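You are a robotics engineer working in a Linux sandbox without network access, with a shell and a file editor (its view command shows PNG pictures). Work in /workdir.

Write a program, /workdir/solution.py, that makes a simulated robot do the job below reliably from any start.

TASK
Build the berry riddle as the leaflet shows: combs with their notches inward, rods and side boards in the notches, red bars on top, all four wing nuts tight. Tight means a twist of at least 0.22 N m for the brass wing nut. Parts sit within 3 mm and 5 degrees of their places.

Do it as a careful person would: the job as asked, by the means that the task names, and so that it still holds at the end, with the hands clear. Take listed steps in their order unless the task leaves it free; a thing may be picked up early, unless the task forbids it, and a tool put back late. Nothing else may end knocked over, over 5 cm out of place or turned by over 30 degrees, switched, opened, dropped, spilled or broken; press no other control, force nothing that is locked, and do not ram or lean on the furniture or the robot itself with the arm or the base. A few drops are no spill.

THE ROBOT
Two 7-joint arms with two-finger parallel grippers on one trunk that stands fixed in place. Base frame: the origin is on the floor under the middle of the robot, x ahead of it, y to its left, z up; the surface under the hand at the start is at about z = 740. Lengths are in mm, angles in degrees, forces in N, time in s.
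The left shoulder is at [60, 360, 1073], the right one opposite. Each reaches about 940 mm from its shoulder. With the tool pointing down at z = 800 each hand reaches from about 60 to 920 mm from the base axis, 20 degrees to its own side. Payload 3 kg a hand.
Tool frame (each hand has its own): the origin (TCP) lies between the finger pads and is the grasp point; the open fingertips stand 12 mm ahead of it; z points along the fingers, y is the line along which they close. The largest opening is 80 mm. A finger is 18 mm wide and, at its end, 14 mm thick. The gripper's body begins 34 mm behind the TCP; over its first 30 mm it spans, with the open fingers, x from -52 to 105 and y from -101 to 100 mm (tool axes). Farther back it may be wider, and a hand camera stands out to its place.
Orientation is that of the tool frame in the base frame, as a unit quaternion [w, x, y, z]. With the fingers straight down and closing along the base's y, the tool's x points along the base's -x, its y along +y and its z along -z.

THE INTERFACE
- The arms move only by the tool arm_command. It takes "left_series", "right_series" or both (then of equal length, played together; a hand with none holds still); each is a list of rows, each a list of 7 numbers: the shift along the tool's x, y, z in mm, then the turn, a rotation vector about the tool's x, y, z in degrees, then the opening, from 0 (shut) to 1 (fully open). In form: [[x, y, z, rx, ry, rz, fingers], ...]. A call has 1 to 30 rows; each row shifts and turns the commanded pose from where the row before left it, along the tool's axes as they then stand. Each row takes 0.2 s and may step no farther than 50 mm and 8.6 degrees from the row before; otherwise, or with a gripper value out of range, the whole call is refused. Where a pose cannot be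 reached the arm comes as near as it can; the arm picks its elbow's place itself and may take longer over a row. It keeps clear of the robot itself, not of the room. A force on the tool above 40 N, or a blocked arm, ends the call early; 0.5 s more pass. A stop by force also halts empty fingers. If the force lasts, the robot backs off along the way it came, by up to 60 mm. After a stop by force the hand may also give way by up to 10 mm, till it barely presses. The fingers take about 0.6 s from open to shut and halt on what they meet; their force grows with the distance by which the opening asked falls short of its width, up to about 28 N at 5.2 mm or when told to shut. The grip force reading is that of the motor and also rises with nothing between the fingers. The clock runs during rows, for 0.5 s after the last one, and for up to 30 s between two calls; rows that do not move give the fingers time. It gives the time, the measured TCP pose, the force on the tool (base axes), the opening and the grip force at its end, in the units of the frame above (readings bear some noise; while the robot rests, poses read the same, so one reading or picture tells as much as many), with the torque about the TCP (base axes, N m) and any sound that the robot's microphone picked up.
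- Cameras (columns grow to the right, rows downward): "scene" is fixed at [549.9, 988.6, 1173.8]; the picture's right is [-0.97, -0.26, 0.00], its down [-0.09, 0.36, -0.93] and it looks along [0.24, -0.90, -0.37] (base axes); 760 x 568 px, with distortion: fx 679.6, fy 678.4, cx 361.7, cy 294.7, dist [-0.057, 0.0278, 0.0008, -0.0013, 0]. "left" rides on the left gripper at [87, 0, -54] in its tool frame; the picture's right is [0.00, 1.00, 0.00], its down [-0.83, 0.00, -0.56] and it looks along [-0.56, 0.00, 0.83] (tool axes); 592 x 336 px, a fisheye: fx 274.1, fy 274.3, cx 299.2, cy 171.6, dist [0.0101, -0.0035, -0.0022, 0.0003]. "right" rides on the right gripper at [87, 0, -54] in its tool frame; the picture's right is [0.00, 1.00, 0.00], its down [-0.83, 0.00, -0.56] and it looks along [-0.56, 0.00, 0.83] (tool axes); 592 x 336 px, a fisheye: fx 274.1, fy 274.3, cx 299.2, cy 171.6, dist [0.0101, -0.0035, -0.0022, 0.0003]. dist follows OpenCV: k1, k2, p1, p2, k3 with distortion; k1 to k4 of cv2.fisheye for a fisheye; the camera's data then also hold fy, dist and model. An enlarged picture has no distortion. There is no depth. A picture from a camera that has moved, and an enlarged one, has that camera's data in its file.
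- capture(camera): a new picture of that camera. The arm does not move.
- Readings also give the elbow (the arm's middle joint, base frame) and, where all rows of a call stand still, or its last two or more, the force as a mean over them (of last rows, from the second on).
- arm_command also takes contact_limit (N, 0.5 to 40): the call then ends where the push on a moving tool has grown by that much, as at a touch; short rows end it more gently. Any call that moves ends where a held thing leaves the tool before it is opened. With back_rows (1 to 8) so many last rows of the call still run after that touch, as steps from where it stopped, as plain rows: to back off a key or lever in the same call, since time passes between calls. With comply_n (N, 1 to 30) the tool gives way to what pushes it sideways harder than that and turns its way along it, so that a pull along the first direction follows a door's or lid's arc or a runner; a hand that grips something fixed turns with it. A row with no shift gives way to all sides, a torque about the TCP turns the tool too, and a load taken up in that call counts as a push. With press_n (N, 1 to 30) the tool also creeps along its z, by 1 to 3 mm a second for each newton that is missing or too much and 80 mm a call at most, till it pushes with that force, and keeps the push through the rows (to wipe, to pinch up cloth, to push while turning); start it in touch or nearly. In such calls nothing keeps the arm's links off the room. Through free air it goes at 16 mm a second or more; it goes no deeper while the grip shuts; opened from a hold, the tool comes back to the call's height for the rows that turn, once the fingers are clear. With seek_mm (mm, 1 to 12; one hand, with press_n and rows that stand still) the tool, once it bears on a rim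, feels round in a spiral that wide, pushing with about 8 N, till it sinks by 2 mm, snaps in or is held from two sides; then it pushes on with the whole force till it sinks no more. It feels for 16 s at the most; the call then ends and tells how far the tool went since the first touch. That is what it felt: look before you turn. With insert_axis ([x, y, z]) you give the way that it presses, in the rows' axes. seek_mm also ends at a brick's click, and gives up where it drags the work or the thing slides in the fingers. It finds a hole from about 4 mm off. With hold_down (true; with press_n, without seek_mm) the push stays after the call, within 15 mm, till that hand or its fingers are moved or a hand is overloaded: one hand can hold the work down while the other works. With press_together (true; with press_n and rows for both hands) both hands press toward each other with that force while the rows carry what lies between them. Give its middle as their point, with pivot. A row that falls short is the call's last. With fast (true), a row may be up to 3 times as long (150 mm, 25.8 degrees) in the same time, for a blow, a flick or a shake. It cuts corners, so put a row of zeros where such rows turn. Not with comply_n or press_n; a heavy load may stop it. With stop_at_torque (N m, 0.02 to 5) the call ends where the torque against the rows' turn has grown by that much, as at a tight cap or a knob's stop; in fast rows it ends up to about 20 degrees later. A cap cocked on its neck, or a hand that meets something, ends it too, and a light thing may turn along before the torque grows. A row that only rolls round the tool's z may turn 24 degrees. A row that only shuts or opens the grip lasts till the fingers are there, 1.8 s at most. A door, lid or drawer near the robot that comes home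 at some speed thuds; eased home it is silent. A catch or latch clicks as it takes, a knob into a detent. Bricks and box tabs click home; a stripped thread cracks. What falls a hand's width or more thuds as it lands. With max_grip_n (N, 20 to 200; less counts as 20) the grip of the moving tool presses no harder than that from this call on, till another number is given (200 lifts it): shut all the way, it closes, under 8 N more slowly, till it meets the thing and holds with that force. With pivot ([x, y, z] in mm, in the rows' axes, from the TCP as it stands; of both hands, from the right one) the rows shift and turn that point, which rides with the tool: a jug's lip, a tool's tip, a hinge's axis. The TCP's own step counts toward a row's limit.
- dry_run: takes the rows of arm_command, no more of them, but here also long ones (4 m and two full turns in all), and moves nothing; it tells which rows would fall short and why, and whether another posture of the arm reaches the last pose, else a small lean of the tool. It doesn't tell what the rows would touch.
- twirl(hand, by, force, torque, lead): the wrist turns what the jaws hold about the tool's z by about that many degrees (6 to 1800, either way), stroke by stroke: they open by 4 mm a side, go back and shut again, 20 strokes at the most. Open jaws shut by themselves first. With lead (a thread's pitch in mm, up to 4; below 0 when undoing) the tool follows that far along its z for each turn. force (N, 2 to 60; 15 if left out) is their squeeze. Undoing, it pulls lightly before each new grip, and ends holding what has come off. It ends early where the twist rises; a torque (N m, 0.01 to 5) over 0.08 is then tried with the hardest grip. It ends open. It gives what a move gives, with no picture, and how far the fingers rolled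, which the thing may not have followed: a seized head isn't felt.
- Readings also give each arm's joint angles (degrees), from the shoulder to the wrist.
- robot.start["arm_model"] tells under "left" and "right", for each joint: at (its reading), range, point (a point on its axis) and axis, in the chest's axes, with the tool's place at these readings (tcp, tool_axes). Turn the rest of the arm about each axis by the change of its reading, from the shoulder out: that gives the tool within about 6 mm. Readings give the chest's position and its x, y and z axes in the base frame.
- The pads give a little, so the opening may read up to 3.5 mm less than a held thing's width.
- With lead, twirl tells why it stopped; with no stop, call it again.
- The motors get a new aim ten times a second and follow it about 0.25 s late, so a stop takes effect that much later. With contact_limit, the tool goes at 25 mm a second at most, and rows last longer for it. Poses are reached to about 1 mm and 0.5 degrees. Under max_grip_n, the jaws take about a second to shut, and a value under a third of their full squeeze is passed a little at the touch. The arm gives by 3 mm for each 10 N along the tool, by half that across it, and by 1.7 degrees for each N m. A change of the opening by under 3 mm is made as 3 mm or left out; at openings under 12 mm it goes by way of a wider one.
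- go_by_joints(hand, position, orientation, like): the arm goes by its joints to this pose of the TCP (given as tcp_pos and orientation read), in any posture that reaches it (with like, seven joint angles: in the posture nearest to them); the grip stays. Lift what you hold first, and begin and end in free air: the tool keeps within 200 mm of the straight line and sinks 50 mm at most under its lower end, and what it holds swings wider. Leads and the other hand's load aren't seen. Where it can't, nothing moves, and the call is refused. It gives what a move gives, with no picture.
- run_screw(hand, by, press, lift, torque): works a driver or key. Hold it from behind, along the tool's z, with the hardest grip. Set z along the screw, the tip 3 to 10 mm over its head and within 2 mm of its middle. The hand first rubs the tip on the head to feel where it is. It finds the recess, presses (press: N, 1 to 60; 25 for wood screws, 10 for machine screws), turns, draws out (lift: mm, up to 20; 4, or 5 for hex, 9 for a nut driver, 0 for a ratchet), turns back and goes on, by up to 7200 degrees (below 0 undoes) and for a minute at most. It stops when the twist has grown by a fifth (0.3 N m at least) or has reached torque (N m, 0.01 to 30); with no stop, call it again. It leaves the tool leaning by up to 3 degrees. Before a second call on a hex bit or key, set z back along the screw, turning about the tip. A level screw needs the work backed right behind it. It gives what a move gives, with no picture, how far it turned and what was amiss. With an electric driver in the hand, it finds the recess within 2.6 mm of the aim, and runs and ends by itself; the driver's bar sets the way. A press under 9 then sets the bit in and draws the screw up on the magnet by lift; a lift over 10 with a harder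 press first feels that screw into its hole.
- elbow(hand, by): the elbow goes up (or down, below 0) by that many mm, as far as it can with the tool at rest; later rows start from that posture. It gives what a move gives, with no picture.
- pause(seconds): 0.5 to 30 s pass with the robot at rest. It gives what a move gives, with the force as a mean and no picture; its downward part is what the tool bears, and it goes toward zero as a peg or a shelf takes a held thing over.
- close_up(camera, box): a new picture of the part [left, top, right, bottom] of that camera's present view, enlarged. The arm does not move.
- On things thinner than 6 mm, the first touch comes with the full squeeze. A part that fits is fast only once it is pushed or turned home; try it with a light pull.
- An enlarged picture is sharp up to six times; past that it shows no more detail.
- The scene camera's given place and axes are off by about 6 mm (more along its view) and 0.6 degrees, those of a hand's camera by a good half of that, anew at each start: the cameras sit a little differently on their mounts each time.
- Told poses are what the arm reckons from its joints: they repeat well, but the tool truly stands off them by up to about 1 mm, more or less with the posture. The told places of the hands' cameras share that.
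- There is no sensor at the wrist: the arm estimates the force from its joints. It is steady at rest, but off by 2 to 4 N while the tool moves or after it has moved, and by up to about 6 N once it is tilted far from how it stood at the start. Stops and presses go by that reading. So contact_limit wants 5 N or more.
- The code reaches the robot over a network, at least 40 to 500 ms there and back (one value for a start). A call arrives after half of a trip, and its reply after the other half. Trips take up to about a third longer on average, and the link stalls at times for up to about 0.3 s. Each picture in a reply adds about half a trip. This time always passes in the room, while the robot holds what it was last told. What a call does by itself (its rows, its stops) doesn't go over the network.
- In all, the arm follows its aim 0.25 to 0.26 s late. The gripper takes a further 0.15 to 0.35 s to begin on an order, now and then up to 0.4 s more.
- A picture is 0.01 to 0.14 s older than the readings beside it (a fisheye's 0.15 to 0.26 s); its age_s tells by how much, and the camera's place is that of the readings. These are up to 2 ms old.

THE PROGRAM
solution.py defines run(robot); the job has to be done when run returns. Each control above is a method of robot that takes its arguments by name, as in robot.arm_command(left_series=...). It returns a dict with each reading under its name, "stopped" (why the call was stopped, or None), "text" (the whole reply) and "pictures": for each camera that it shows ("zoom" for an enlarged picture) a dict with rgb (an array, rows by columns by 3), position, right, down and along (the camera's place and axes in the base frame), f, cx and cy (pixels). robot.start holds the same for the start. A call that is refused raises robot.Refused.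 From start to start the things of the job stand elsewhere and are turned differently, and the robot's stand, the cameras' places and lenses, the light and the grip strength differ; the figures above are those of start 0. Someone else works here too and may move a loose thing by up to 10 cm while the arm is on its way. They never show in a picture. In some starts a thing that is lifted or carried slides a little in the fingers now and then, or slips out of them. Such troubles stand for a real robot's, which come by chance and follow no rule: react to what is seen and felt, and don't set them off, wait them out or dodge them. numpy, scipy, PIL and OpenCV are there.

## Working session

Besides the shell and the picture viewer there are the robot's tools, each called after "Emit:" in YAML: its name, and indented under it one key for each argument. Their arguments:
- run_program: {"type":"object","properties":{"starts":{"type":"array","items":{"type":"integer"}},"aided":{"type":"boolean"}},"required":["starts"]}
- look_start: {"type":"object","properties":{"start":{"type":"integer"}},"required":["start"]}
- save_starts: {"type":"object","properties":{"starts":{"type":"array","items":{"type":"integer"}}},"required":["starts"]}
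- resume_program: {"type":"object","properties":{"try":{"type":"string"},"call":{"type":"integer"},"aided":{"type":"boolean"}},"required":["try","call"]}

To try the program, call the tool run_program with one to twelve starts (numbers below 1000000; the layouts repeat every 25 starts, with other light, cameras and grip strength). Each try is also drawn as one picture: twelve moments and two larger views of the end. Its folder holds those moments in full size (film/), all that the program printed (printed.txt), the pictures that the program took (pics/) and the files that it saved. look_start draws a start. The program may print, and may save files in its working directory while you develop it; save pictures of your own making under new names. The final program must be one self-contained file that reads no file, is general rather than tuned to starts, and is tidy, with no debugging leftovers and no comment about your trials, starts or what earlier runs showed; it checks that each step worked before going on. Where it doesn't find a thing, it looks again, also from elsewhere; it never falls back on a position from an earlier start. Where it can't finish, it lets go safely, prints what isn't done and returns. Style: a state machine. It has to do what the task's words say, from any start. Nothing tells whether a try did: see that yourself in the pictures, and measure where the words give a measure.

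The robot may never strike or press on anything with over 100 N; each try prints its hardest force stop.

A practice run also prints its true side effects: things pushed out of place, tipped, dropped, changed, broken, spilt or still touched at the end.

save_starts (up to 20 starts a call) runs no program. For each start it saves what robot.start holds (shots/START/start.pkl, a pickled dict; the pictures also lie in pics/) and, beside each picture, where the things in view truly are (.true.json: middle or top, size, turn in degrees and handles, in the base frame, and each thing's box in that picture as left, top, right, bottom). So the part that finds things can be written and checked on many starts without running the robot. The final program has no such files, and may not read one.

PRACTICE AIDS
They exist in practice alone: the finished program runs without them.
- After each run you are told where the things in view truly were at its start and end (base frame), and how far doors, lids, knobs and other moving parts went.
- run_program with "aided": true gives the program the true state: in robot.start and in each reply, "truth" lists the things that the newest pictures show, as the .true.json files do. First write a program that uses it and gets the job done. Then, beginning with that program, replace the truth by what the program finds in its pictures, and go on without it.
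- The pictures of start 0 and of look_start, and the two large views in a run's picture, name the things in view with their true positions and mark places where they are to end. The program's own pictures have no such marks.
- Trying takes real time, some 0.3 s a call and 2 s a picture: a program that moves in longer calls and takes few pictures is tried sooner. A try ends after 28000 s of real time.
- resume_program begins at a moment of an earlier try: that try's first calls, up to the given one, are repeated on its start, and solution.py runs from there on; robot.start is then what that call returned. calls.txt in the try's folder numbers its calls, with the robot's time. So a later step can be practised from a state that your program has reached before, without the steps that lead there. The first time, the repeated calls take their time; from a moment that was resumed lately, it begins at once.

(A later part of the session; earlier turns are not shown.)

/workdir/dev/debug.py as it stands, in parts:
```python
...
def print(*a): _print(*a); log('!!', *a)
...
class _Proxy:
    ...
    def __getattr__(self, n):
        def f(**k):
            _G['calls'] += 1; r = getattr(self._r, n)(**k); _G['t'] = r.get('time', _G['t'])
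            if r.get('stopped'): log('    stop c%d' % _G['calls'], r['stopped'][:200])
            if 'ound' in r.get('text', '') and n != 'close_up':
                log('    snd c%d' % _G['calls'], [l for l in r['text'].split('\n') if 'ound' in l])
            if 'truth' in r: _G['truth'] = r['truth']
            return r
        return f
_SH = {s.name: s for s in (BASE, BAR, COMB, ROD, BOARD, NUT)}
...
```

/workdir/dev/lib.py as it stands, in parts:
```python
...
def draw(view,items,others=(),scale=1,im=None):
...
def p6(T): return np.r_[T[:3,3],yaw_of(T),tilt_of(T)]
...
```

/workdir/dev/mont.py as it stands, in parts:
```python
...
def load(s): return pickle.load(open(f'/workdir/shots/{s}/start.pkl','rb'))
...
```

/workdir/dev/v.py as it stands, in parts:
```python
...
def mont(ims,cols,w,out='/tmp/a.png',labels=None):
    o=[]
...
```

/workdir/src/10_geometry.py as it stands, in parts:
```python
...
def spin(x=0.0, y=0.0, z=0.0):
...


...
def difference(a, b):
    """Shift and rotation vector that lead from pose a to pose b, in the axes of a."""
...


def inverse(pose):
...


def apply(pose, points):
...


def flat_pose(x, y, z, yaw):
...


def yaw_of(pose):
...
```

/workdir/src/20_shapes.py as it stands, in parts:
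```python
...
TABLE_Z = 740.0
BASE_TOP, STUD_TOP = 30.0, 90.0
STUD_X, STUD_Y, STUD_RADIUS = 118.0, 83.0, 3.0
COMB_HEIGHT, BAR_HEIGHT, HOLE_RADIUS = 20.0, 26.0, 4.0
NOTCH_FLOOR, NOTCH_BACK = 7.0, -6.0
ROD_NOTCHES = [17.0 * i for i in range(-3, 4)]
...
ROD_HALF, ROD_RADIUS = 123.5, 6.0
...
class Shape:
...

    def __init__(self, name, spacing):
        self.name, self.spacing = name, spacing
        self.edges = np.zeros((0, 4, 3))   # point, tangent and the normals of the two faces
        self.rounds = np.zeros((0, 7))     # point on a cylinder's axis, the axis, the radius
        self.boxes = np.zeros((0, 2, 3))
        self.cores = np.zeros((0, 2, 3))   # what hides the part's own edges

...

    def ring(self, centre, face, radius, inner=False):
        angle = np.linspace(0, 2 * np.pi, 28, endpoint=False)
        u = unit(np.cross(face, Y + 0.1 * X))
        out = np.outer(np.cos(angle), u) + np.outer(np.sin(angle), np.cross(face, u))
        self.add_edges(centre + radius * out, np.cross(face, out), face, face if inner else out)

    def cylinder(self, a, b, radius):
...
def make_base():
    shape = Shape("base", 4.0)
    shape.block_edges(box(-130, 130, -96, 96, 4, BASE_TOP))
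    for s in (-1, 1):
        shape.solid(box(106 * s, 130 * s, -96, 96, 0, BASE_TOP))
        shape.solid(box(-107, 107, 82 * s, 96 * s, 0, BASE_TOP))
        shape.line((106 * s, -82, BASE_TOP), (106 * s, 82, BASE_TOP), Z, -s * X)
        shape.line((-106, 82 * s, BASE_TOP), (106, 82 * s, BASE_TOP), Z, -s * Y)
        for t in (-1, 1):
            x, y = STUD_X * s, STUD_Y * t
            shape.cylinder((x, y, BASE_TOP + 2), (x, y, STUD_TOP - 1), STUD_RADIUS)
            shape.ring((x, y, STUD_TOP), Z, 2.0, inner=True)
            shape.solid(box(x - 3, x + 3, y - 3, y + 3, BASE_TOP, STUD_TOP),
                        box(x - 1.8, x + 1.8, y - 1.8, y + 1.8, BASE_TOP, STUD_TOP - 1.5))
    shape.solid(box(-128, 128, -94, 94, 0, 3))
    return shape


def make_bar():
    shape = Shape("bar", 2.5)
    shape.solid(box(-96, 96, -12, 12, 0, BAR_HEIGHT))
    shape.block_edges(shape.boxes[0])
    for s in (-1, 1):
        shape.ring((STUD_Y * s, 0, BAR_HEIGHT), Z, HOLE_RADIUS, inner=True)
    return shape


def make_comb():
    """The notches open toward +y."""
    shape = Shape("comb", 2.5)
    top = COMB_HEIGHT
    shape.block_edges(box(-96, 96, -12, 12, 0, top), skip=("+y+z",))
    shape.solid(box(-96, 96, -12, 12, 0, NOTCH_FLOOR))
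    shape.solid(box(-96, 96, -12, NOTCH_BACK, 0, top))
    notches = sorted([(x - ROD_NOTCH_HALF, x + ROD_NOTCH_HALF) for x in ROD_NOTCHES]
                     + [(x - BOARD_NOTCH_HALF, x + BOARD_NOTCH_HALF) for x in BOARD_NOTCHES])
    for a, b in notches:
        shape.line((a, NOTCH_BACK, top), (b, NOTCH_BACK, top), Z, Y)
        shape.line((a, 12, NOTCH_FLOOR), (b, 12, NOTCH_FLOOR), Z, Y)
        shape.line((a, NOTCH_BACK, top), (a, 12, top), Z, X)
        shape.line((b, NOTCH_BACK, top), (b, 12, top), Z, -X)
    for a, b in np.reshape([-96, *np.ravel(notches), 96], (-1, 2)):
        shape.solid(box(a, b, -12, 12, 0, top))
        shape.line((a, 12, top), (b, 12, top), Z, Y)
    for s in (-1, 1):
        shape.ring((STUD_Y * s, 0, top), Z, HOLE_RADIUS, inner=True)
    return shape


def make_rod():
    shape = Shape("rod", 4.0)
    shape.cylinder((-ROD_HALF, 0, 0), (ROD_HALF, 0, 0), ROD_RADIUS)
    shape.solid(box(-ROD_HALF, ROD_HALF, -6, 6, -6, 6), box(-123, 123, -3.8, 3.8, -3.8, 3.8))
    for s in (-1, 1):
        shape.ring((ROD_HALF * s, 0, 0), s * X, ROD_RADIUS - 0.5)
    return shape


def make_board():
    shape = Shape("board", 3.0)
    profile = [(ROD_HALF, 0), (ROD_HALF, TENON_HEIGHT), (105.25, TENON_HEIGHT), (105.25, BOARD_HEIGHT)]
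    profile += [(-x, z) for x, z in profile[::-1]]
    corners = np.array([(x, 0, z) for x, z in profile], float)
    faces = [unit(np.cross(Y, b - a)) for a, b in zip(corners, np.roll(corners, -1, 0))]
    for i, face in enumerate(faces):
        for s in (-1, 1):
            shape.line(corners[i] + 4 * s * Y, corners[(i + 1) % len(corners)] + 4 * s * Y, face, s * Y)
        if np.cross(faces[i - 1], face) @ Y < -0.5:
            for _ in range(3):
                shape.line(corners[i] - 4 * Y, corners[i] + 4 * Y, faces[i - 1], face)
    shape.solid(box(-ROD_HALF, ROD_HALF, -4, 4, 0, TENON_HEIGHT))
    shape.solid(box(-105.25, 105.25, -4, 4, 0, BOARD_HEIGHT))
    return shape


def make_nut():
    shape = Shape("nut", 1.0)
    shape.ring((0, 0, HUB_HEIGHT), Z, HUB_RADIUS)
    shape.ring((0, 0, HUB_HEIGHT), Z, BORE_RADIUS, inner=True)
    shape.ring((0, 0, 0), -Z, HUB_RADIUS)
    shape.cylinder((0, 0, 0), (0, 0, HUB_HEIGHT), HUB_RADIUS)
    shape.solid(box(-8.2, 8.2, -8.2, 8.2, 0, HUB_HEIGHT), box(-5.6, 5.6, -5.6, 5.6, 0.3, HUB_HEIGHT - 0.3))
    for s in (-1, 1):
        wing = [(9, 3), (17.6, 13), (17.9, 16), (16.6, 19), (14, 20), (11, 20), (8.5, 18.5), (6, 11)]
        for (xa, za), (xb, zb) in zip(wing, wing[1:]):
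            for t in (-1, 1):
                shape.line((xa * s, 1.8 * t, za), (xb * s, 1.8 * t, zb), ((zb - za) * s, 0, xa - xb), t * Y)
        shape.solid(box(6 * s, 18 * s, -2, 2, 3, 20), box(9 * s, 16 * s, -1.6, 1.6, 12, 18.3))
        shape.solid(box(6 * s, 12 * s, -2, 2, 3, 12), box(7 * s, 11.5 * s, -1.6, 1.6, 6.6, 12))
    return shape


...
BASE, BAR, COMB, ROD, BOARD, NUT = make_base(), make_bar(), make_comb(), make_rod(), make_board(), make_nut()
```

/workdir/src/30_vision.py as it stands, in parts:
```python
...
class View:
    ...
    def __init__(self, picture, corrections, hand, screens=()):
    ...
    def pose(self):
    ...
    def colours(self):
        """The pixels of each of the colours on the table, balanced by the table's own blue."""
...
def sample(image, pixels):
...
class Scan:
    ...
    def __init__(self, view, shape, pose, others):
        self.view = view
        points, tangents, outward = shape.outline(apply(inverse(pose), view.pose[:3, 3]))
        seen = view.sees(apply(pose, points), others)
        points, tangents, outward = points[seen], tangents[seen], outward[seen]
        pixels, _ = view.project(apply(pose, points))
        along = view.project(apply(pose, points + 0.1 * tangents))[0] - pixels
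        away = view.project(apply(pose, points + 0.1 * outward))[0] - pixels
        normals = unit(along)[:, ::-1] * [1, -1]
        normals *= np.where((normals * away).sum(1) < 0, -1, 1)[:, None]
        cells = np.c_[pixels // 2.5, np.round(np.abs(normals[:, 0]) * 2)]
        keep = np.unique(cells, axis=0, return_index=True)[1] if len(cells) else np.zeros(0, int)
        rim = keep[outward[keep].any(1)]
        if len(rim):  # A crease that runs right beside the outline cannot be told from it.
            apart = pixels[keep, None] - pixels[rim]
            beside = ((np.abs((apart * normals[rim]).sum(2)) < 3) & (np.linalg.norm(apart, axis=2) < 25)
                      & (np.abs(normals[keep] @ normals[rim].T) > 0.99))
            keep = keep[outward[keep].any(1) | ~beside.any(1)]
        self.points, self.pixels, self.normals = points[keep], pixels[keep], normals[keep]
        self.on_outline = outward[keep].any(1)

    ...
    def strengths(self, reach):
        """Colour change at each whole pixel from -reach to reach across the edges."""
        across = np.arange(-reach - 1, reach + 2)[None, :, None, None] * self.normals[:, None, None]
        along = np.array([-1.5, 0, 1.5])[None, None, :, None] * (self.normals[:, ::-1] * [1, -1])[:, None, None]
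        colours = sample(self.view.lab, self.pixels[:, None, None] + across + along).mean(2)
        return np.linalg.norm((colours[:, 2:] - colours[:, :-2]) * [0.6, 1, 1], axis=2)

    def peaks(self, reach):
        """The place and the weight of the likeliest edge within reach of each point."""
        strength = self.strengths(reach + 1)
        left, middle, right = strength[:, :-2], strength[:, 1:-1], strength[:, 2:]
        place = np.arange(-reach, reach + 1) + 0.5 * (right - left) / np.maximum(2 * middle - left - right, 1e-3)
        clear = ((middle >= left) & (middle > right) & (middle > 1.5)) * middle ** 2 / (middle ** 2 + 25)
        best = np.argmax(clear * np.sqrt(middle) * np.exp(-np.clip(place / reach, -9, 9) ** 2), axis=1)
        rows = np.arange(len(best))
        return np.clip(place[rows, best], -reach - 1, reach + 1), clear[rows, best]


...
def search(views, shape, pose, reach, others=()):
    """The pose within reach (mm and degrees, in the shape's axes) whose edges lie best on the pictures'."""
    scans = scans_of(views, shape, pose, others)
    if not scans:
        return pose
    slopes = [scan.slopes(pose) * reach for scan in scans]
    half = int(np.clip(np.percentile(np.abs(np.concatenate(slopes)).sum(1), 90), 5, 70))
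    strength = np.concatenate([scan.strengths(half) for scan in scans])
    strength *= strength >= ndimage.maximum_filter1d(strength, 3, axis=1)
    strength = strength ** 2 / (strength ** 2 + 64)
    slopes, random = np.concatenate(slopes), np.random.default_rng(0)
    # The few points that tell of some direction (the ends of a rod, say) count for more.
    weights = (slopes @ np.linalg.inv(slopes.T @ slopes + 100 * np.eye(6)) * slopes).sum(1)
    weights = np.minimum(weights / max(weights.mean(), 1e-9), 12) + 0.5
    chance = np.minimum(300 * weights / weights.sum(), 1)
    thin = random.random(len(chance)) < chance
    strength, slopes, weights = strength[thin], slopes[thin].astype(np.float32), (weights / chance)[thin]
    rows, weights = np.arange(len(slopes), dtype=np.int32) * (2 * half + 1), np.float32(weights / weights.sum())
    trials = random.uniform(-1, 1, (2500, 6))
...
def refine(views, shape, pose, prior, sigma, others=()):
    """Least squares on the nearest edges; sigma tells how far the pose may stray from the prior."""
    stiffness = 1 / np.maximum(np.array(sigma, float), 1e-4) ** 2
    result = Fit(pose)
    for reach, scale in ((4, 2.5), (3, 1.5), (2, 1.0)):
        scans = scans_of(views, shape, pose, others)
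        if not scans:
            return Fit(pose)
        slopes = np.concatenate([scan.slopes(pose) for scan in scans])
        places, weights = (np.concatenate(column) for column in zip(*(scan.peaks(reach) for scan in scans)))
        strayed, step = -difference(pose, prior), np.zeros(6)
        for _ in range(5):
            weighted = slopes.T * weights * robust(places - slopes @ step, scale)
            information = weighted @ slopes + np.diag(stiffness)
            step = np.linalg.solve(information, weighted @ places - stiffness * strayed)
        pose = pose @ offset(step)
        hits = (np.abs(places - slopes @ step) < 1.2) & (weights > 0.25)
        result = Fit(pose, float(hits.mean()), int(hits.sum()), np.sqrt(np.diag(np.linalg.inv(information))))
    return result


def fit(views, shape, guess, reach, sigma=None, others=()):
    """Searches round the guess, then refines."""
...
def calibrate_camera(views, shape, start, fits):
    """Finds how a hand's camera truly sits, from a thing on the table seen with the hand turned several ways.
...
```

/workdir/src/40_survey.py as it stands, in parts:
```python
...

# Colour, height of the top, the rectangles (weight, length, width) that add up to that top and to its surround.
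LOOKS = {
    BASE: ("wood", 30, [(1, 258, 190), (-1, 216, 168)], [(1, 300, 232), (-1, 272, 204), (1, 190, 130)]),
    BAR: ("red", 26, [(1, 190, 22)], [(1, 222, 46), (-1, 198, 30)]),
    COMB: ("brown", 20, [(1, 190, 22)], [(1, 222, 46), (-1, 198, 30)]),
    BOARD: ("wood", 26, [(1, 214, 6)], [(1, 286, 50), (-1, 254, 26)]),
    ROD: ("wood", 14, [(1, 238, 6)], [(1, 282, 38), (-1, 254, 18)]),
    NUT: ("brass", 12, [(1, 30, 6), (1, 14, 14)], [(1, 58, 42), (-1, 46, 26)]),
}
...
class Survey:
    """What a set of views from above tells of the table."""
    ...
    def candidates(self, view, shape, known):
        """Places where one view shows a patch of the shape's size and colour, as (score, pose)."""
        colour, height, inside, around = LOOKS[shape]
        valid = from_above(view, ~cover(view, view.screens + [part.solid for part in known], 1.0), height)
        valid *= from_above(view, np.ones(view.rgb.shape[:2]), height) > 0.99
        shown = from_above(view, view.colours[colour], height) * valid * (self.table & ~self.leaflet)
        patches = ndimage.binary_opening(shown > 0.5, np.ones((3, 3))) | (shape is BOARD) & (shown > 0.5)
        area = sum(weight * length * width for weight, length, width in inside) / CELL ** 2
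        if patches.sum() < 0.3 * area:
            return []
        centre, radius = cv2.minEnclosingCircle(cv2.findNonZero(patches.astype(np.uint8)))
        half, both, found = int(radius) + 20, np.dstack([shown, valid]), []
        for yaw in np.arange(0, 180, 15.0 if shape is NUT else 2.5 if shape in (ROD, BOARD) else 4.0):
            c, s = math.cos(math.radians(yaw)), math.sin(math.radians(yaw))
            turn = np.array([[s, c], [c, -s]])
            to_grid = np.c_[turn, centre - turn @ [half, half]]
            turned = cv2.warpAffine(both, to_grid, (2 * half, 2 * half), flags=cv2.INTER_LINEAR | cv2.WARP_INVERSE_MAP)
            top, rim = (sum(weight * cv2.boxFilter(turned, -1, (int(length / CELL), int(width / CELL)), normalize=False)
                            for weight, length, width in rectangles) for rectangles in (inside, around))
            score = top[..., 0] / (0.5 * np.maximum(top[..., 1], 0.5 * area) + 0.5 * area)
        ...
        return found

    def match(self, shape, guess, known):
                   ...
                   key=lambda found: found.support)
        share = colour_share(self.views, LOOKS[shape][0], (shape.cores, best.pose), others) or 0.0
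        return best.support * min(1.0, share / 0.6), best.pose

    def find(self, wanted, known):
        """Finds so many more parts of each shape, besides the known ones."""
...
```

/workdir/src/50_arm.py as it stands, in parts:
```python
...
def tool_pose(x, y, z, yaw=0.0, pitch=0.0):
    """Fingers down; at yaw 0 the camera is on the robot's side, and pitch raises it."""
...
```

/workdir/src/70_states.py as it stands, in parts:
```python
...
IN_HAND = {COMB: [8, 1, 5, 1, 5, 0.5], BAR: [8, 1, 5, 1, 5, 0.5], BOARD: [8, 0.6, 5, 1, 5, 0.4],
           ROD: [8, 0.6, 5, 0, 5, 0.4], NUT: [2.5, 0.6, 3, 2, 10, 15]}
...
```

```bash
cd /workdir; cut -c1-230 runs/013_start3/log.txt | awk 'NR<=118'
```

```text
CALIBRATE c0 t0 r0
    found base 870 9 738 y84 t0
    fit v1 base s0.94 n551 [-0.   -0.03 -0.03 -0.02 -0.    0.  ]
    fit v2 base s0.91 n577 [ 1.99  2.3  -0.67  0.3  -0.1  -0.02]
    fit v3 base s0.95 n519 [ 0.08  0.43  0.03 -0.01  0.15  0.07]
    fit v4 base s0.93 n556 [-2.54  1.97 -0.24  0.17  0.52 -0.01]
    fit v5 base s0.95 n522 [-0.87  2.67 -0.35  0.35  0.07 -0.05]
CALIBRATE c11 t20 r12
    found base 870 8 740 y84 t0
    fit v6 base s0.98 n574 [ 0.01 -0.04 -0.05 -0.02 -0.02  0.01]
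    fit v7 base s0.93 n591 [-0.45  0.76  0.07  0.09  0.36 -0.11]
    fit v8 base s0.91 n496 [0.31 0.18 0.19 0.05 0.07 0.02]
    fit v9 base s0.88 n482 [ 0.9   0.97 -0.4   0.19  0.1  -0.03]
    fit v10 base s0.94 n526 [ 0.18  0.86 -0.1   0.35  0.2  -0.05]
SURVEY c22 t46 r25
    fit v11 base s0.86 n1595 [-0.1   1.06 -0.58 -0.11 -0.08 -0.03]
    fit v11 base s0.86 n1595 [-0.1   1.06 -0.58 -0.11 -0.08 -0.03]
    found bar 828 -396 740 y7 t0; bar 890 -309 740 y2 t0; comb 844 -234 740 y177 t0; comb 843 -184 740 y1 t0; rod 769 304 758 y-0 t0; rod 769 347 758 y-0 t0; rod 751 464 746 y8 t1; rod 769 388 758 y-0 t0; rod 774 264 757 y0 t0; ro
CHOOSE c31 t65 r45
PICK c31 t65 r47 right nut at [ 683.88 -176.02  740.     16.39    0.  ] to [ 620. -196.  740.   60.    0.] grasp [ 0.   0.  13.6] gap 28.5 short 0
    fit v15 nut s0.94 n88 [ 0.43  1.15 -0.53 -0.15 -0.04 -0.89]
    fit v16 nut s0.85 n119 [ 0.33 -0.18 -0.89  0.23  0.   -0.32]
    align [ 0.86 -0.38 -0.1   0.29  0.18  0.01] -> [ 0.86 -0.38 -0.1   0.29  0.18  0.01] 0
    sink 45.8 [ 0.33 -0.32 -0.92  0.18  0.16  0.01] F [ 1.9 -0.4  3.2]
    grip 0.0 -> 15.5
    fit v17 nut s0.67 n77 [-0.1  -0.12  0.25  0.07  0.22  0.97]
    fit v17 nut s0.69 n78 [-0.08 -0.13  0.24  0.02  0.22  1.  ]
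PARK c42 t95 r60
    fit v18 nut s0.73 n77 [ 0.42  0.05 -0.25  0.3  -0.32 -0.18]
    sink 45.4 [ 0.41  0.06  0.03 -0.27 -0.13  0.21] F [0.1 0.3 1.2]
    grip 24.5 -> 24.5
    fit v19 nut s0.91 n129 [-1.49 -0.19 -2.02 -0.11  0.01 -0.98]
CHOOSE c50 t108 r69
PICK c50 t108 r97 left board at [672.56   1.93 740.   101.87   0.  ] to [600. 296. 740.  90.   0.] grasp [-38.    0.   33.5] gap 20 short 0
    fit v20 board s0.98 n167 [ 0.07  0.34  0.59  0.03 -0.19 -0.39]
    fit v21 board s0.99 n153 [-0.43  0.16 -0.43 -0.03  0.    0.01]
    align [ 0.71  0.97  0.2  -0.02 -0.03  0.05] -> [ 0.71  0.97  0.2  -0.02 -0.03  0.05] 0
    sink 24.2 [ 0.43  0.3   0.29 -0.02 -0.03  0.05] F [-0.5  0.5  3. ]
    grip 0.0 -> 7.4
    fit v22 board s0.79 n77 [ 2.52 -0.2  -5.97  0.21 -3.89 -0.12]
PARK c61 t152 r111
    fit v23 board s0.73 n70 [ 0.04 -0.03  0.06 -0.04 -0.2   0.01]
    sink 45.4 [ 0.16  0.09  0.24  0.01  0.23 -0.34] F [-0.6 -0.1  0.9]
    grip 16.4 -> 16.4
    fit v24 board s1.00 n171 [ 0.64 -0.12  0.11  0.06 -0.4   0.33]
CHOOSE c69 t165 r118
PICK c69 t165 r145 right board at [612.82 -31.37 740.    84.5    0.  ] to [ 590. -364.  740.   90.    0.] grasp [-38.    0.   33.5] gap 20 short 0
    fit v25 board s0.99 n167 [ 1.22 -0.13 -0.63 -0.08  0.17  0.04]
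    fit v26 board s0.98 n161 [ 0.29  0.07 -0.44  0.01 -0.01 -0.01]
    align [0.99 0.88 0.5  0.02 0.07 0.12] -> [0.99 0.88 0.5  0.02 0.07 0.12] 0
    sink 25.5 [ 0.83  0.29 -0.06  0.02  0.07  0.12] F [1.1 1.3 0.3]
    grip 0.0 -> 7.8
    fit v27 board s0.90 n83 [ 0.4   0.14 -1.12  0.07  0.09 -0.05]
PARK c80 t210 r161
    fit v28 board s0.97 n89 [-0.11 -0.04 -0.7   0.    0.51 -0.03]
    sink 45.4 [-0.09  0.53  0.06  0.07  0.21  0.29] F [0.6 1.  1.4]
    grip 16.8 -> 16.7
    fit v29 board s0.97 n167 [-0.96  0.28 -0.34 -0.02  0.09 -0.27]
CHOOSE c88 t222 r168
!! no way is found to fetch a comb
SURVEY c88 t222 r195
    fit v30 base s0.82 n1553 [-0.04 -0.15  0.36  0.06  0.19  0.02]
    fit v30 base s0.82 n1553 [-0.04 -0.15  0.36  0.06  0.19  0.02]
    found bar 829 -396 740 y7 t0; bar 890 -309 740 y2 t0; comb 843 -184 740 y1 t0; comb 844 -234 740 y177 t0; rod 751 464 747 y7 t1; rod 769 388 757 y-0 t0; board 590 -365 740 y90 t0; rod 769 347 757 y-0 t0; rod 769 221 756 y-0 t0
CHOOSE c97 t262 r223
DRAW_BASE c97 t262 r224 left base at [867.73   8.09 740.04  84.48   0.13] to [677.   0. 740.  90.   0.] grasp [10.78 89.   26.02] gap 28 short 0.0
    fit v34 base s0.92 n462 [ 0.13 -0.04  1.57  0.04 -0.12 -0.35]
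    fit v35 base s0.95 n252 [0.28 0.06 0.03 0.03 0.01 0.01]
    align [-0.48 -0.35  0.86 -0.16  0.01  0.07] -> [-0.48 -0.35  0.86 -0.16  0.01  0.07] 0
    sink 29.3 [ 0.02 -0.1   0.56 -0.16  0.01  0.07] F [1.1 0.6 1.7]
    grip 0.0 -> 13.9
    grip 22.9 -> 22.9
    fit v36 base s0.90 n520 [-0.01  0.08 -1.53 -0.1   0.01 -0.22]
SURVEY c109 t304 r240
    fit v37 base s0.76 n859 [-0.21 -0.9  -1.82  0.04 -0.03  0.38]
    fit v37 base s0.76 n859 [-0.21 -0.9  -1.82  0.04 -0.03  0.38]
    found bar 891 -310 740 y2 t0; bar 829 -396 740 y7 t0; comb 844 -234 740 y177 t0; comb 843 -184 740 y1 t0; rod 752 464 747 y8 t1; rod 769 222 758 y-0 t0; rod 770 388 758 y-0 t0; rod 775 264 758 y0 t0; rod 769 304 758 y-0 t0; ro
CHOOSE c118 t320 r258
PICK c118 t320 r259 right comb at [ 843.49 -184.39  740.      0.8     0.  ] to [ 678.79 -116.73  769.1     0.14    0.1 ] grasp [-34.   0.  15.] gap 30 short 0
    fit v41 comb s0.99 n379 [ 1.34  0.35 -1.89 -0.07 -0.14  0.05]
    fit v42 comb s0.99 n286 [ 0.23  0.04  0.58  0.01 -0.16 -0.03]
    align [-0.1  -1.15  0.8   0.28  0.42  0.14] -> [-0.22 -0.06 -0.6   0.28  0.3   0.14] 1
    sink 44.5 [-0.69 -0.99  0.26  0.28  0.3   0.24] F [-0.1 -0.1  1.5]
    grip 0.0 -> 23.6
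    fit v43 comb s0.75 n142 [ 0.28 -0.05  0.38 -0.09  0.19  0.23]
APPROACH c129 t347 r270
    fit v44 comb s0.98 n180 [ 0.41  0.07  0.08  0.03 -0.35 -0.06]
    fit v44 base s0.95 n344 [ 0.13 -0.67  0.66 -0.08 -0.11  0.07]
AIM c131 t350 r273
    fit v45 comb s0.84 n171 [-0.31 -0.1  -0.1  -0.02  0.27 -0.02]
    refine v45 base s0.95 n119 [-0.06  0.16 -0.25 -0.   -0.    0.  ]
    align [ 0.1   0.14  0.15 -0.21 -0.08  0.26] -> [ 0.1   0.14  0.15 -0.21 -0.08  0.26] 0
ENTER c134 t354 r277
    sink 14.0 [ 0.   -0.15  0.55 -0.21  0.03  0.26] F [ 0.7 -0.4  0.6]
    fit v46 comb s0.79 n152 [-0.03 -0.01  0.02  0.02  0.03 -0.01]
SEAT c136 t357 r279
    sink 47.0 [-0.5  -0.05  0.42 -0.21 -0.08  0.26] F [0.  0.9 0.5]
    sink 2.3 [ 0.01  0.94 -1.39 -0.21 -0.31 -0.08] F [0.3 3.3 3.2]
    grip 32.6 -> 32.5
CHECK c141 t367 r285
    fit v47 base s0.91 n375 [-0.64  0.14  0.48 -0.05 -0.04 -0.04]
    refine v47 comb s0.93 n164 [ 0.44  0.28 -0.   -0.01  0.    0.08]
    refine v47 comb s0.92 n162 [ 0.05  0.08  0.   -0.01 -0.    0.05]
    fit v47 comb s0.89 n161 [-0.04  0.08  0.23 -0.36  0.03  0.03]
CHOOSE c143 t369 r287
PICK c143 t369 r287 right comb at [ 843.9  -234.49  740.    176.94    0.  ] to [ 678.45  118.62  770.68 -179.83    0.26] grasp [-34.   0.  15.] gap 36 short 0
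    fit v48 comb s0.99 n375 [-0.9  -0.31 -1.47 -0.02  0.14 -0.07]
    fit v49 comb s0.95 n275 [-0.37  0.03  0.28  0.02  0.15 -0.02]
    align [ 0.12 -0.7   0.5   0.35  0.29 -0.05] -> [ 0.12 -0.7   0.5   0.35  0.29 -0.05] 0
    sink 44.4 [-0.19 -0.88 -0.06  0.35  0.29 -0.05] F [0.1 0.3 1.8]
    grip 0.0 -> 23.6
    fit v50 comb s0.83 n160 [-0.22  1.11  0.25  0.44  0.11  0.32]
APPROACH c153 t384 r296
    fit v51 comb s0.94 n172 [-0.33  0.07  0.19  0.01  0.27 -0.09]
    fit v51 base s0.91 n250 [-0.11 -0.37  0.28  0.02 -0.03  0.02]
    refine v51 comb s0.80 n181 [-0.36 -0.44  0.01  0.01  0.    0.09]
AIM c155 t388 r299
    fit v52 comb s0.85 n172 [ 0.33  0.05 -0.19  0.04 -0.29 -0.  ]
```

View /workdir/runs/013_start3/film.png

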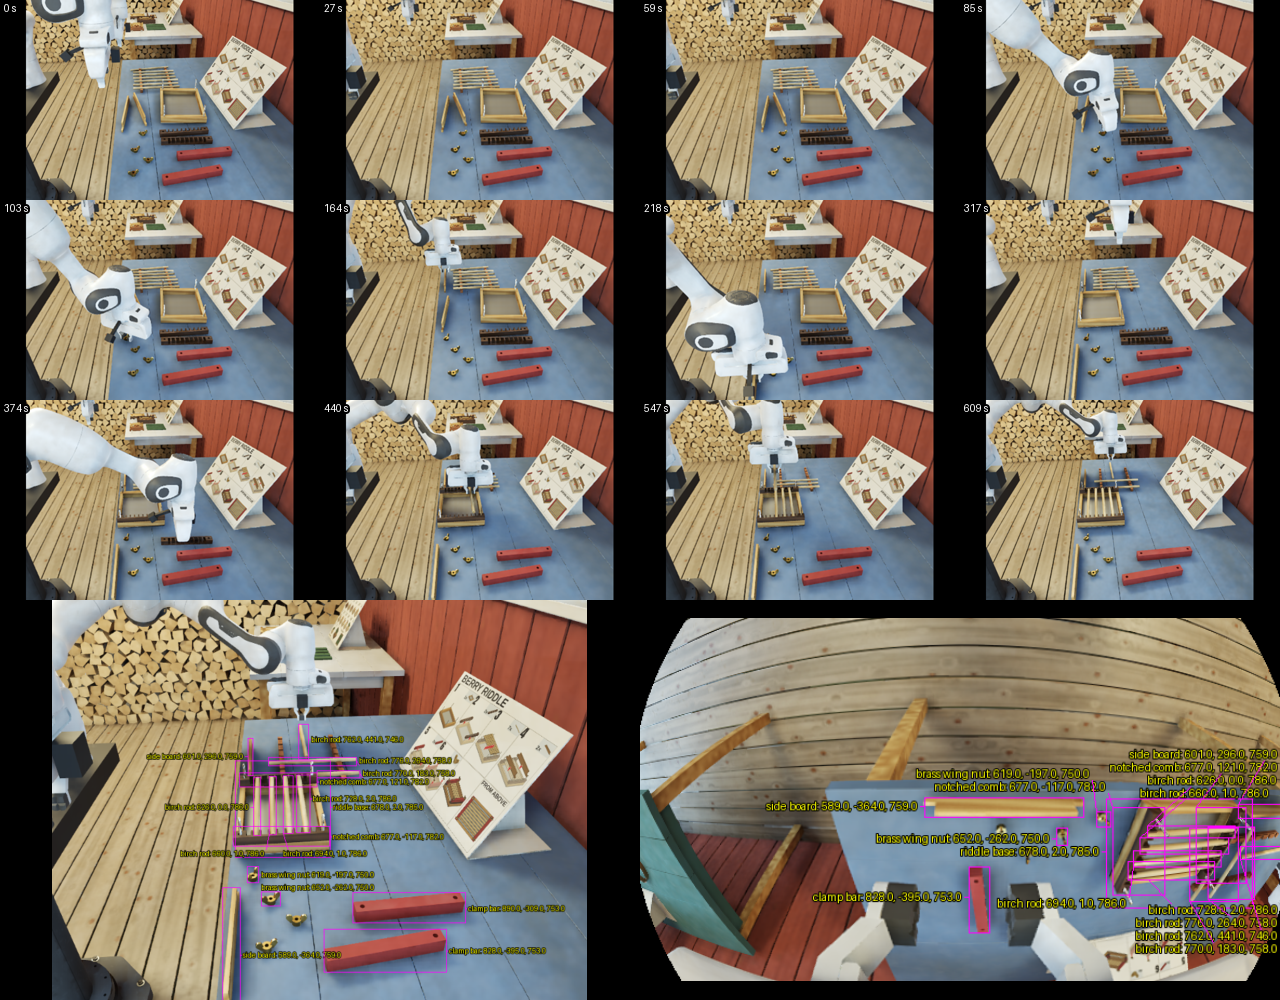

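```bash
cd /workdir; cut -c1-200 runs/013_start3/log.txt | awk 'NR>128' | grep -v 'refine v.. comb\|fit v.. base' | sed 's/  */ /g' | awk 'NR<=22 || NR>=88'
```

```text
 fit v54 comb s0.95 n175 [-0.28 -0.39 -0.05 -1.42 0.54 -0.14]
CHOOSE c167 t406 r312
PICK c167 t406 r312 left rod at [769.73 387.9 757.86 -0.25 0.11] to [729.79 0.44 784.09 -89.73 0.05] grasp [-38. 0. 8.5] gap 24 short 0
 fit v55 rod s1.00 n149 [-0.43 0.04 1.79 0. 1.16 -0.05]
 fit v56 rod s0.99 n112 [ 0.13 -0.13 -1.03 -0. -1.14 0.01]
 align [ 1.53 0.79 -1. 0.12 0.1 -0.06] -> [ 1.53 0.79 -1. 0.12 0.1 -0.06] 0
 sink 30.8 [ 1.33 0.79 -1.19 0.12 0.1 -0.06] F [-0.3 -0.7 1.6]
 grip 0.0 -> 10.8
 fit v57 rod s0.73 n43 [-0.62 0.01 -2.86 0. 2.41 -0.04]
APPROACH c178 t424 r321
 fit v58 rod s0.93 n66 [-6.42 0.04 -1.27 0. 0.37 0.03]
AIM c180 t428 r324
 fit v59 rod s0.88 n52 [-0.32 0.04 -0.1 -0. 0. 0.01]
 align [ 0.89 -1.07 -0.98 0.12 0.18 -0.11] -> [-0.34 -0.37 0.38 0.12 0.18 -0.11] 1
ENTER c184 t435 r327
 sink 10.0 [ 0.03 -0.73 -1.28 0.11 0.02 -0.2 ] F [0.1 0.2 2.9]
 fit v60 rod s0.89 n49 [ 7.11 -0.05 1.9 -0. -2.28 -0.05]
AIM c187 t440 r331
 fit v61 rod s0.84 n41 [-0.34 -0.01 -2.1 -0. 1.6 0.01]
 align [ 0.34 -1.07 -0.58 0.08 0.14 -0.07] -> [ 0.64 0.03 -0.39 0.08 0.14 -0.07] 1
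ENTER c191 t445 r334
 sink 10.0 [ 0.82 -0.82 -0.65 0.08 0.14 -0.13] F [-0.1 0.6 2. ]
 sink 10.0 [-0.6 0.17 -0.7 0.09 -0.12 -0.03] F [-0.1 0.6 3.7]
 fit v83 rod s0.88 n43 [ 0.15 -0.05 -0.16 0. -0.3 -0.08]
SEAT c262 t554 r395
 stop c263 stopped in row 3 (left hand): the force on the tool changed by as much as was asked; the commanded pose now lies on the row's line, as far along as the tool got
 sink 5.9 [-0.75 -0.03 -3.74 0.17 -0.2 -0.03] F [0. 0.5 2.2]
 grip 19.8 -> 19.8
CHECK c265 t558 r397
 refine v84 rod s0.99 n104 [ 0.38 -0.39 0.05 -0. -0. -0.11]
 fit v84 rod s0.99 n97 [ 0.52 0.35 3.69 0. -2.27 0.36]
CHOOSE c267 t560 r399
PICK c267 t560 r400 left rod at [769.46 221.98 757.59 -0.29 0.14] to [760. 440. 746. 90. 0.] grasp [-38. 0. 8.5] gap 24 short 0
 fit v85 rod s0.99 n144 [ 0.66 0.03 1.87 -0. -1.15 -0.02]
 fit v86 rod s0.98 n112 [-0.5 0.01 -0.43 0. 1.16 0. ]
 align [ 0.74 0.52 -0.2 -0.23 0.03 0.15] -> [ 0.74 0.52 -0.2 -0.23 0.03 0.15] 0
 sink 30.6 [ 0.04 0.42 -0.08 -0.23 0.03 0.15] F [0.8 0.7 1. ]
 grip 0.0 -> 10.8
 fit v87 rod s0.94 n50 [ 0.3 -0.09 -0.83 -0. -0.11 -0.05]
PARK c277 t577 r408
 fit v88 rod s0.93 n51 [ 0.01 0.16 -0.71 -0. -0.2 -0.09]
 sink 45.4 [-0.58 0.61 0.11 -0.02 0.16 -0.02] F [-0.1 1.3 2.3]
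 grip 19.8 -> 19.8
 fit v89 rod s1.00 n148 [-0.2 -0.51 1.05 0. -0.84 -0.03]
CHOOSE c285 t591 r415
PICK c285 t591 r416 left rod at [760.51 439.8 747.05 89.97 0.84] to [760. 440. 746. 90. 0.] grasp [-38. 0. 8.5] gap 24 short 0
 fit v90 rod s1.00 n146 [-0.1 -0.07 0.18 0. -0.12 0. ]
 fit v91 rod s0.97 n110 [-0.02 -0.1 -0.9 0. 0.76 0.01]
 align [-0.37 0.31 0.2 -0.32 0.12 -0.1 ] -> [-0.37 0.31 0.2 -0.32 0.12 -0.1 ] 0
 sink 43.0 [-0.27 0.61 0.16 -0.32 0.12 -0.1 ] F [1. 1. 0.9]
 grip 0.0 -> 10.8
 fit v92 rod s0.92 n49 [-0.31 -0.56 -0.94 -0. 0.06 -0.06]
PARK c295 t605 r423
 fit v93 rod s0.92 n49 [ 0. -0.03 -0.07 0. -0.02 0.02]
 stop c298 stopped in row 4 (left hand): the held thing left the tool; the commanded pose is now the measured one
!! PARK: the left hand was stopped: stopped in row 4 (left hand): the held thing left the tool; the commanded pose is now the measured one
RECOVER c298 t609 r425
FINISH c298 t609 r425
END c298 t609 r425 {'left': array([ 0.15, 1.3 , -3.17, 0.26, -0.1 , 0.16]), 'right': array([-0.14, 0.41, -0.33, 0.13, 0.07, -0.22])}
```

```bash
cd /workdir; cat >> dev/lib.py <<'E'
SH={s.name:s for s in (BASE,BAR,COMB,ROD,BOARD,NUT)}
def views(run):
    d=glob.glob(f'/workdir/runs/{run}*')[0]; f=open(d+'/views.pk','rb'); V={}
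    while True:
        try: e=pickle.load(f)
        except EOFError: return V
        if isinstance(e,tuple): V[e[0]].fits.append((SH[e[1]],e[2])); continue
        v=LazyView.__new__(LazyView); v.__dict__.update(e); v.fits=[]; V[v.n]=v
class LazyView(View):
    @functools.cached_property
    def rgb(self): return cv2.imdecode(self.png,1)
    @functools.cached_property
    def lab(self): return cv2.cvtColor(cv2.GaussianBlur(self.rgb.astype(np.float32)/255,(0,0),0.7),cv2.COLOR_RGB2Lab)
E
cat > dev/show.py <<'E'
from lib import *
V=views(sys.argv[1]); w=int(sys.argv[2]); idx=[int(a) for a in sys.argv[3:]]
mont([draw(V[i],V[i].fits) for i in idx],min(len(idx),1800//w),w,labels=[f'{i} {V[i].state}' for i in idx])
E
python3 - <<'E'
p='/workdir/dev/debug.py'; s=open(p).read()
s=s.replace("        return r\n    globals()[name] = g","        if not _G['d'] and not _G.get('quiet'): _pk.dump((views[0].n, shape.name, r.pose), _G['vf'])\n        return r\n    globals()[name] = g")
open(p,'w').write(s)
E
./py dev/show.py 013 440 57 58 59 60 83 84 92 93
```

```text
(no output)
```

View /tmp/a.png

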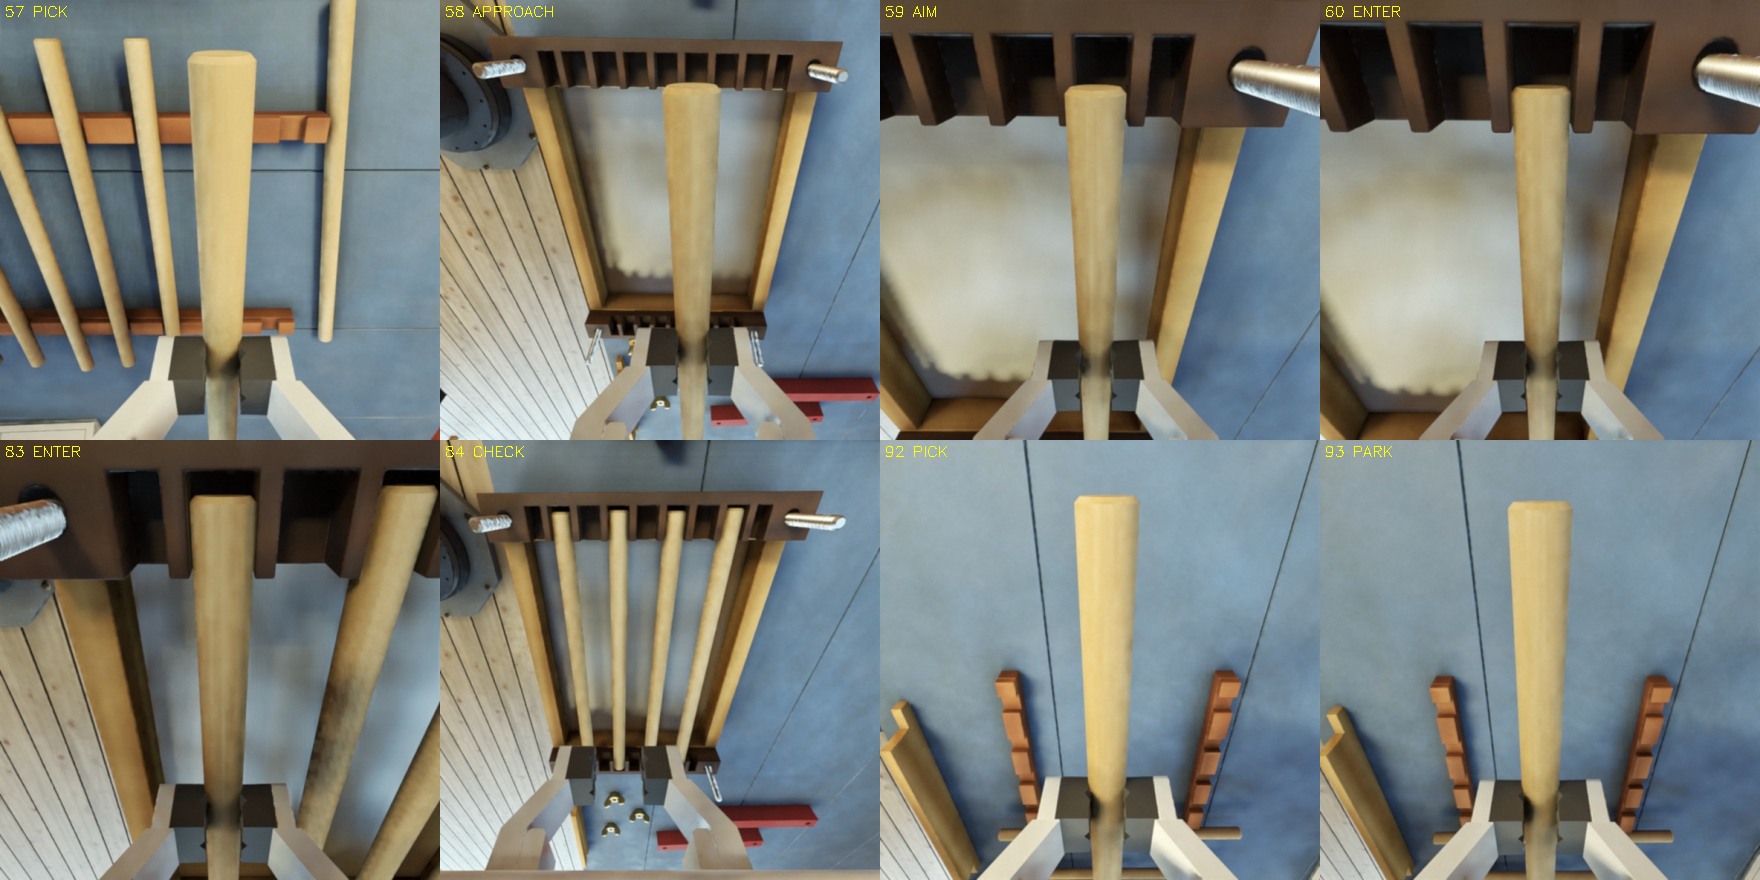

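```bash
cd /workdir; python3 - <<'E'
p='/workdir/src/20_shapes.py'; s=open(p).read()
s=s.replace("BASE_TOP, STUD_TOP = 30.0, 90.0","BASE_TOP, STUD_TOP = 32.0, 90.0").replace("NOTCH_FLOOR, NOTCH_BACK = 7.0","NOTCH_FLOOR, NOTCH_BACK = 8.0")
s=s.replace('''    def __init__(self, name, spacing):
        self.name, self.spacing = name, spacing''','''    def __init__(self, name, colour, spacing):
        self.name, self.colour, self.spacing = name, colour, spacing''')
for a,b in (('"base", 4.0','"base", "wood", 3.0'),('"bar", 2.5','"bar", "red", 2.0'),('"comb", 2.5','"comb", "brown", 2.0'),('"rod", 4.0','"rod", "wood", 1.5'),('"board", 3.0','"board", "wood", 1.5'),('"nut", 1.0','"nut", "brass", 1.0')):
    s=s.replace(a,b)
s=s.replace("shape.cylinder((-ROD_HALF, 0, 0), (ROD_HALF, 0, 0), ROD_RADIUS)","shape.cylinder((1 - ROD_HALF, 0, 0), (ROD_HALF - 1, 0, 0), ROD_RADIUS)")
s=s.replace("        shape.ring((ROD_HALF * s, 0, 0), s * X, ROD_RADIUS - 0.5)","        shape.ring((ROD_HALF * s, 0, 0), s * X, ROD_RADIUS - 1, count=56)")
s=s.replace("def ring(self, centre, face, radius, inner=False):\n        angle = np.linspace(0, 2 * np.pi, 28, endpoint=False)","def ring(self, centre, face, radius, inner=False, count=28):\n        angle = np.linspace(0, 2 * np.pi, count, endpoint=False)")
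open(p,'w').write(s)
p='/workdir/src/30_vision.py'; s=open(p).read()
s=s.replace("        self.view = view\n        points, tangents","        self.view, self.shape = view, shape\n        points, tangents")
s=s.replace('''        return np.linalg.norm((colours[:, 2:] - colours[:, :-2]) * [0.6, 1, 1], axis=2)
''','''        return np.linalg.norm((colours[:, 2:] - colours[:, :-2]) * [0.6, 1, 1], axis=2)

    def trust(self, reach):
        """An edge of the outline counts for little unless the part's colour lies within it."""
        if self.shape is BASE:
            return 1.0
        within = self.pixels[:, None] + (np.arange(-reach, reach + 1) - 2.0)[None, :, None] * self.normals[:, None]
        share = sample(self.view.colours[self.shape.colour].view(np.uint8) * 255, within) / 255
        return np.where(self.on_outline[:, None], 0.3 + 0.7 * share, 1.0).astype(np.float32)
''')
s=s.replace("middle ** 2 / (middle ** 2 + 25)\n","middle ** 2 / (middle ** 2 + 25) * self.trust(reach)\n")
s=s.replace("    strength = strength ** 2 / (strength ** 2 + 64)\n","    strength = strength ** 2 / (strength ** 2 + 64) * np.concatenate([scan.trust(half) for scan in scans])\n")
s=s.replace('''        if self.shape is BASE:
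            return 1.0
''','').replace("np.where(self.on_outline[:, None], 0.3","np.where(self.on_outline[:, None] & (self.shape is not BASE), 0.3")
s=s.replace("(weights > 0.25)","(weights > 0.2)")
open(p,'w').write(s)
p='/workdir/src/40_survey.py'; s=open(p).read()
s=s.replace('# Colour, height of the top,','# The height of the top, and').replace('("wood", 30, ','(32, ').replace('("red", ','(').replace('("brown", ','(').replace('("wood", ','(').replace('("brass", ','(')
s=s.replace("colour, height, inside, around = LOOKS[shape]","height, inside, around = LOOKS[shape]").replace("view.colours[colour], height)","view.colours[shape.colour], height)").replace("LOOKS[shape][0]","shape.colour")
open(p,'w').write(s)
E
cat >> dev/lib.py <<'E'
def recal(V):
    cor=V[1].corrections={'left':np.eye(4),'right':np.eye(4)}
    for v in V.values(): v.corrections=cor
    for o in (1,6):
        vs=[V[i] for i in range(o,o+5)]; b=Survey(vs[:1]).find({BASE:1},[])[0]
        F=[fit([v],BASE,b.pose,[14,14,7,2,2,2]) for v in vs]
        T,e=calibrate_camera(vs,BASE,flat_pose(*b.pose[:2,3],740,yaw_of(b.pose)),F)
        print([round(f.support,2) for f in F],p6(T),round(e,2),difference(np.eye(4),cor[vs[0].hand]))
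E
cat > /tmp/u.py <<'E'
from lib import *
V=views('013'); recal(V)
for i in (15,16,19,20,21,41,42,48,49,55,56,85,86,89,90,91):
    v=V[i]; sh=SH[v.part]; P=[(SH[n],T) for n,T in v.parts]; k=min([k for k in range(len(P)) if P[k][0] is sh],key=lambda k:np.linalg.norm(P[k][1][:2,3]-v.tool[:2,3]))
    f=fit([v],sh,P[k][1],[10,5,5,1*(sh is not ROD),2,2],others=[(s.boxes,T) for j,(s,T) in enumerate(P) if j!=k]); print(i,sh.name,'%.2f'%f.support,f.points,p6(f.pose),end=' | ' if i%2 else '\n')
print()
nominal=inverse(tool_pose(-38,0,8.5))
for i,v in V.items():
    if v.part=='rod' and v.held is not None:
        n=nominal if v.held[0,0]*nominal[0,0]>0 else nominal@spin(z=180)
        f=fit([v],ROD,v.tool@n,IN_HAND[ROD]); H=inverse(v.tool)@f.pose; e=apply(H,[[123.5,0,0],[-123.5,0,0]]); e=e[np.argsort(-e[:,0])]
        print(i,v.state[:3],'%.2f'%f.support,f.points,e[0],'far',e[1,1:],end=' | ' if i%2 else '\n')
E
./py /tmp/u.py
```

```text
[0.96, 0.93, 0.85, 0.92, 0.98] [867.39   9.24 739.93  84.32   0.  ] 0.23 [-0.17  1.95 -4.55  0.22 -0.02  0.04]
[0.97, 0.98, 0.82, 0.84, 0.98] [868.68   7.97 739.99  84.38   0.  ] 0.13 [ 0.07  0.94 -1.71  0.08  0.02 -0.13]
15 nut 0.96 91 [ 684.88 -174.45  738.59   15.43    0.33] | 16 nut 0.84 119 [ 684.35 -174.82  739.82   15.08    0.23]
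19 nut 0.91 129 [ 619.49 -197.18  738.69   58.96    0.19] | 20 board 0.98 284 [672.07   2.52 743.38 101.63   1.85]
21 board 1.00 256 [672.09   1.7  740.98 101.64   0.39] | 41 comb 1.00 457 [ 844.77 -184.1   739.54    0.75    0.45] | 42 comb 0.99 347 [ 844.84 -184.05  740.27    0.72    0.51]
48 comb 0.99 452 [ 844.75 -234.15  739.97  176.77    0.32]
49 comb 0.91 319 [ 844.99 -234.24  740.34  176.73    0.42] | 55 rod 1.00 306 [769.22 387.95 761.39  -0.15   1.03] | 56 rod 1.00 268 [769.3  387.82 760.44  -0.15   0.26]
85 rod 1.00 306 [770.24 222.02 761.46  -0.16   0.89] | 86 rod 1.00 268 [769.77 222.04 760.82  -0.16   0.5 ]
89 rod 1.00 315 [760.49 439.9  748.97  90.11   0.72] | 90 rod 1.00 310 [760.57 439.78 749.1   90.11   0.77]
91 rod 1.00 267 [760.67 439.83 747.94  90.13   0.01] | 
57 PIC 0.79 121 [84.75 -0.19  6.06] far [-0.01 16.88] | 58 APP 0.89 144 [84.7  -0.22  6.82] far [ 0.16 16.92]
59 AIM 0.91 126 [84.71 -0.18  7.07] far [ 0.14 16.21] | 60 ENT 0.94 131 [83.89 -0.13  9.69] far [-0.   11.97]
61 AIM 0.90 112 [84.68 -0.16  8.54] far [ 0.05 16.33] | 62 ENT 0.97 115 [84.08 -0.16  8.37] far [ 0.07 17.95]
66 PIC 0.92 123 [84.37 -0.28  8.5 ] far [0.25 8.89]
67 APP 0.93 142 [88.93 -0.29  8.83] far [0.22 9.49] | 68 AIM 0.91 117 [84.54 -0.24  8.3 ] far [ 0.18 13.13]
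69 ENT 0.94 141 [83.86 -0.25  8.95] far [ 0.3 10.3] | 73 PIC 0.96 128 [85.59 -0.35  7.96] far [0.2  8.71] | 74 APP 0.99 145 [85.56 -0.35  8.62] far [0.42 8.79]
75 AIM 0.95 123 [85.69 -0.31  8.23] far [ 0.36 11.75] | 76 ENT 0.97 121 [85.53 -0.28  7.94] far [ 0.29 13.81]
80 PIC 0.96 128 [84.99 -0.35  8.52] far [0.12 8.19]
81 APP 0.97 148 [84.99 -0.31  8.95] far [0.2  9.52] | 82 AIM 0.92 117 [85.17 -0.31  8.56] far [ 0.24 13.27]
83 ENT 0.95 117 [84.84 -0.18  9.4 ] far [-0.01 12.56] | 87 PIC 0.97 131 [85.82 -0.4   7.85] far [0.65 7.79] | 88 PAR 0.98 129 [85.81 -0.37  8.19] far [0.28 8.24]
92 PIC 0.98 131 [85.51 -0.14  8.12] far [-0.13  6.77]
93 PAR 0.98 129 [85.5  -0.16  8.16] far [-0.09  6.35] | 
```

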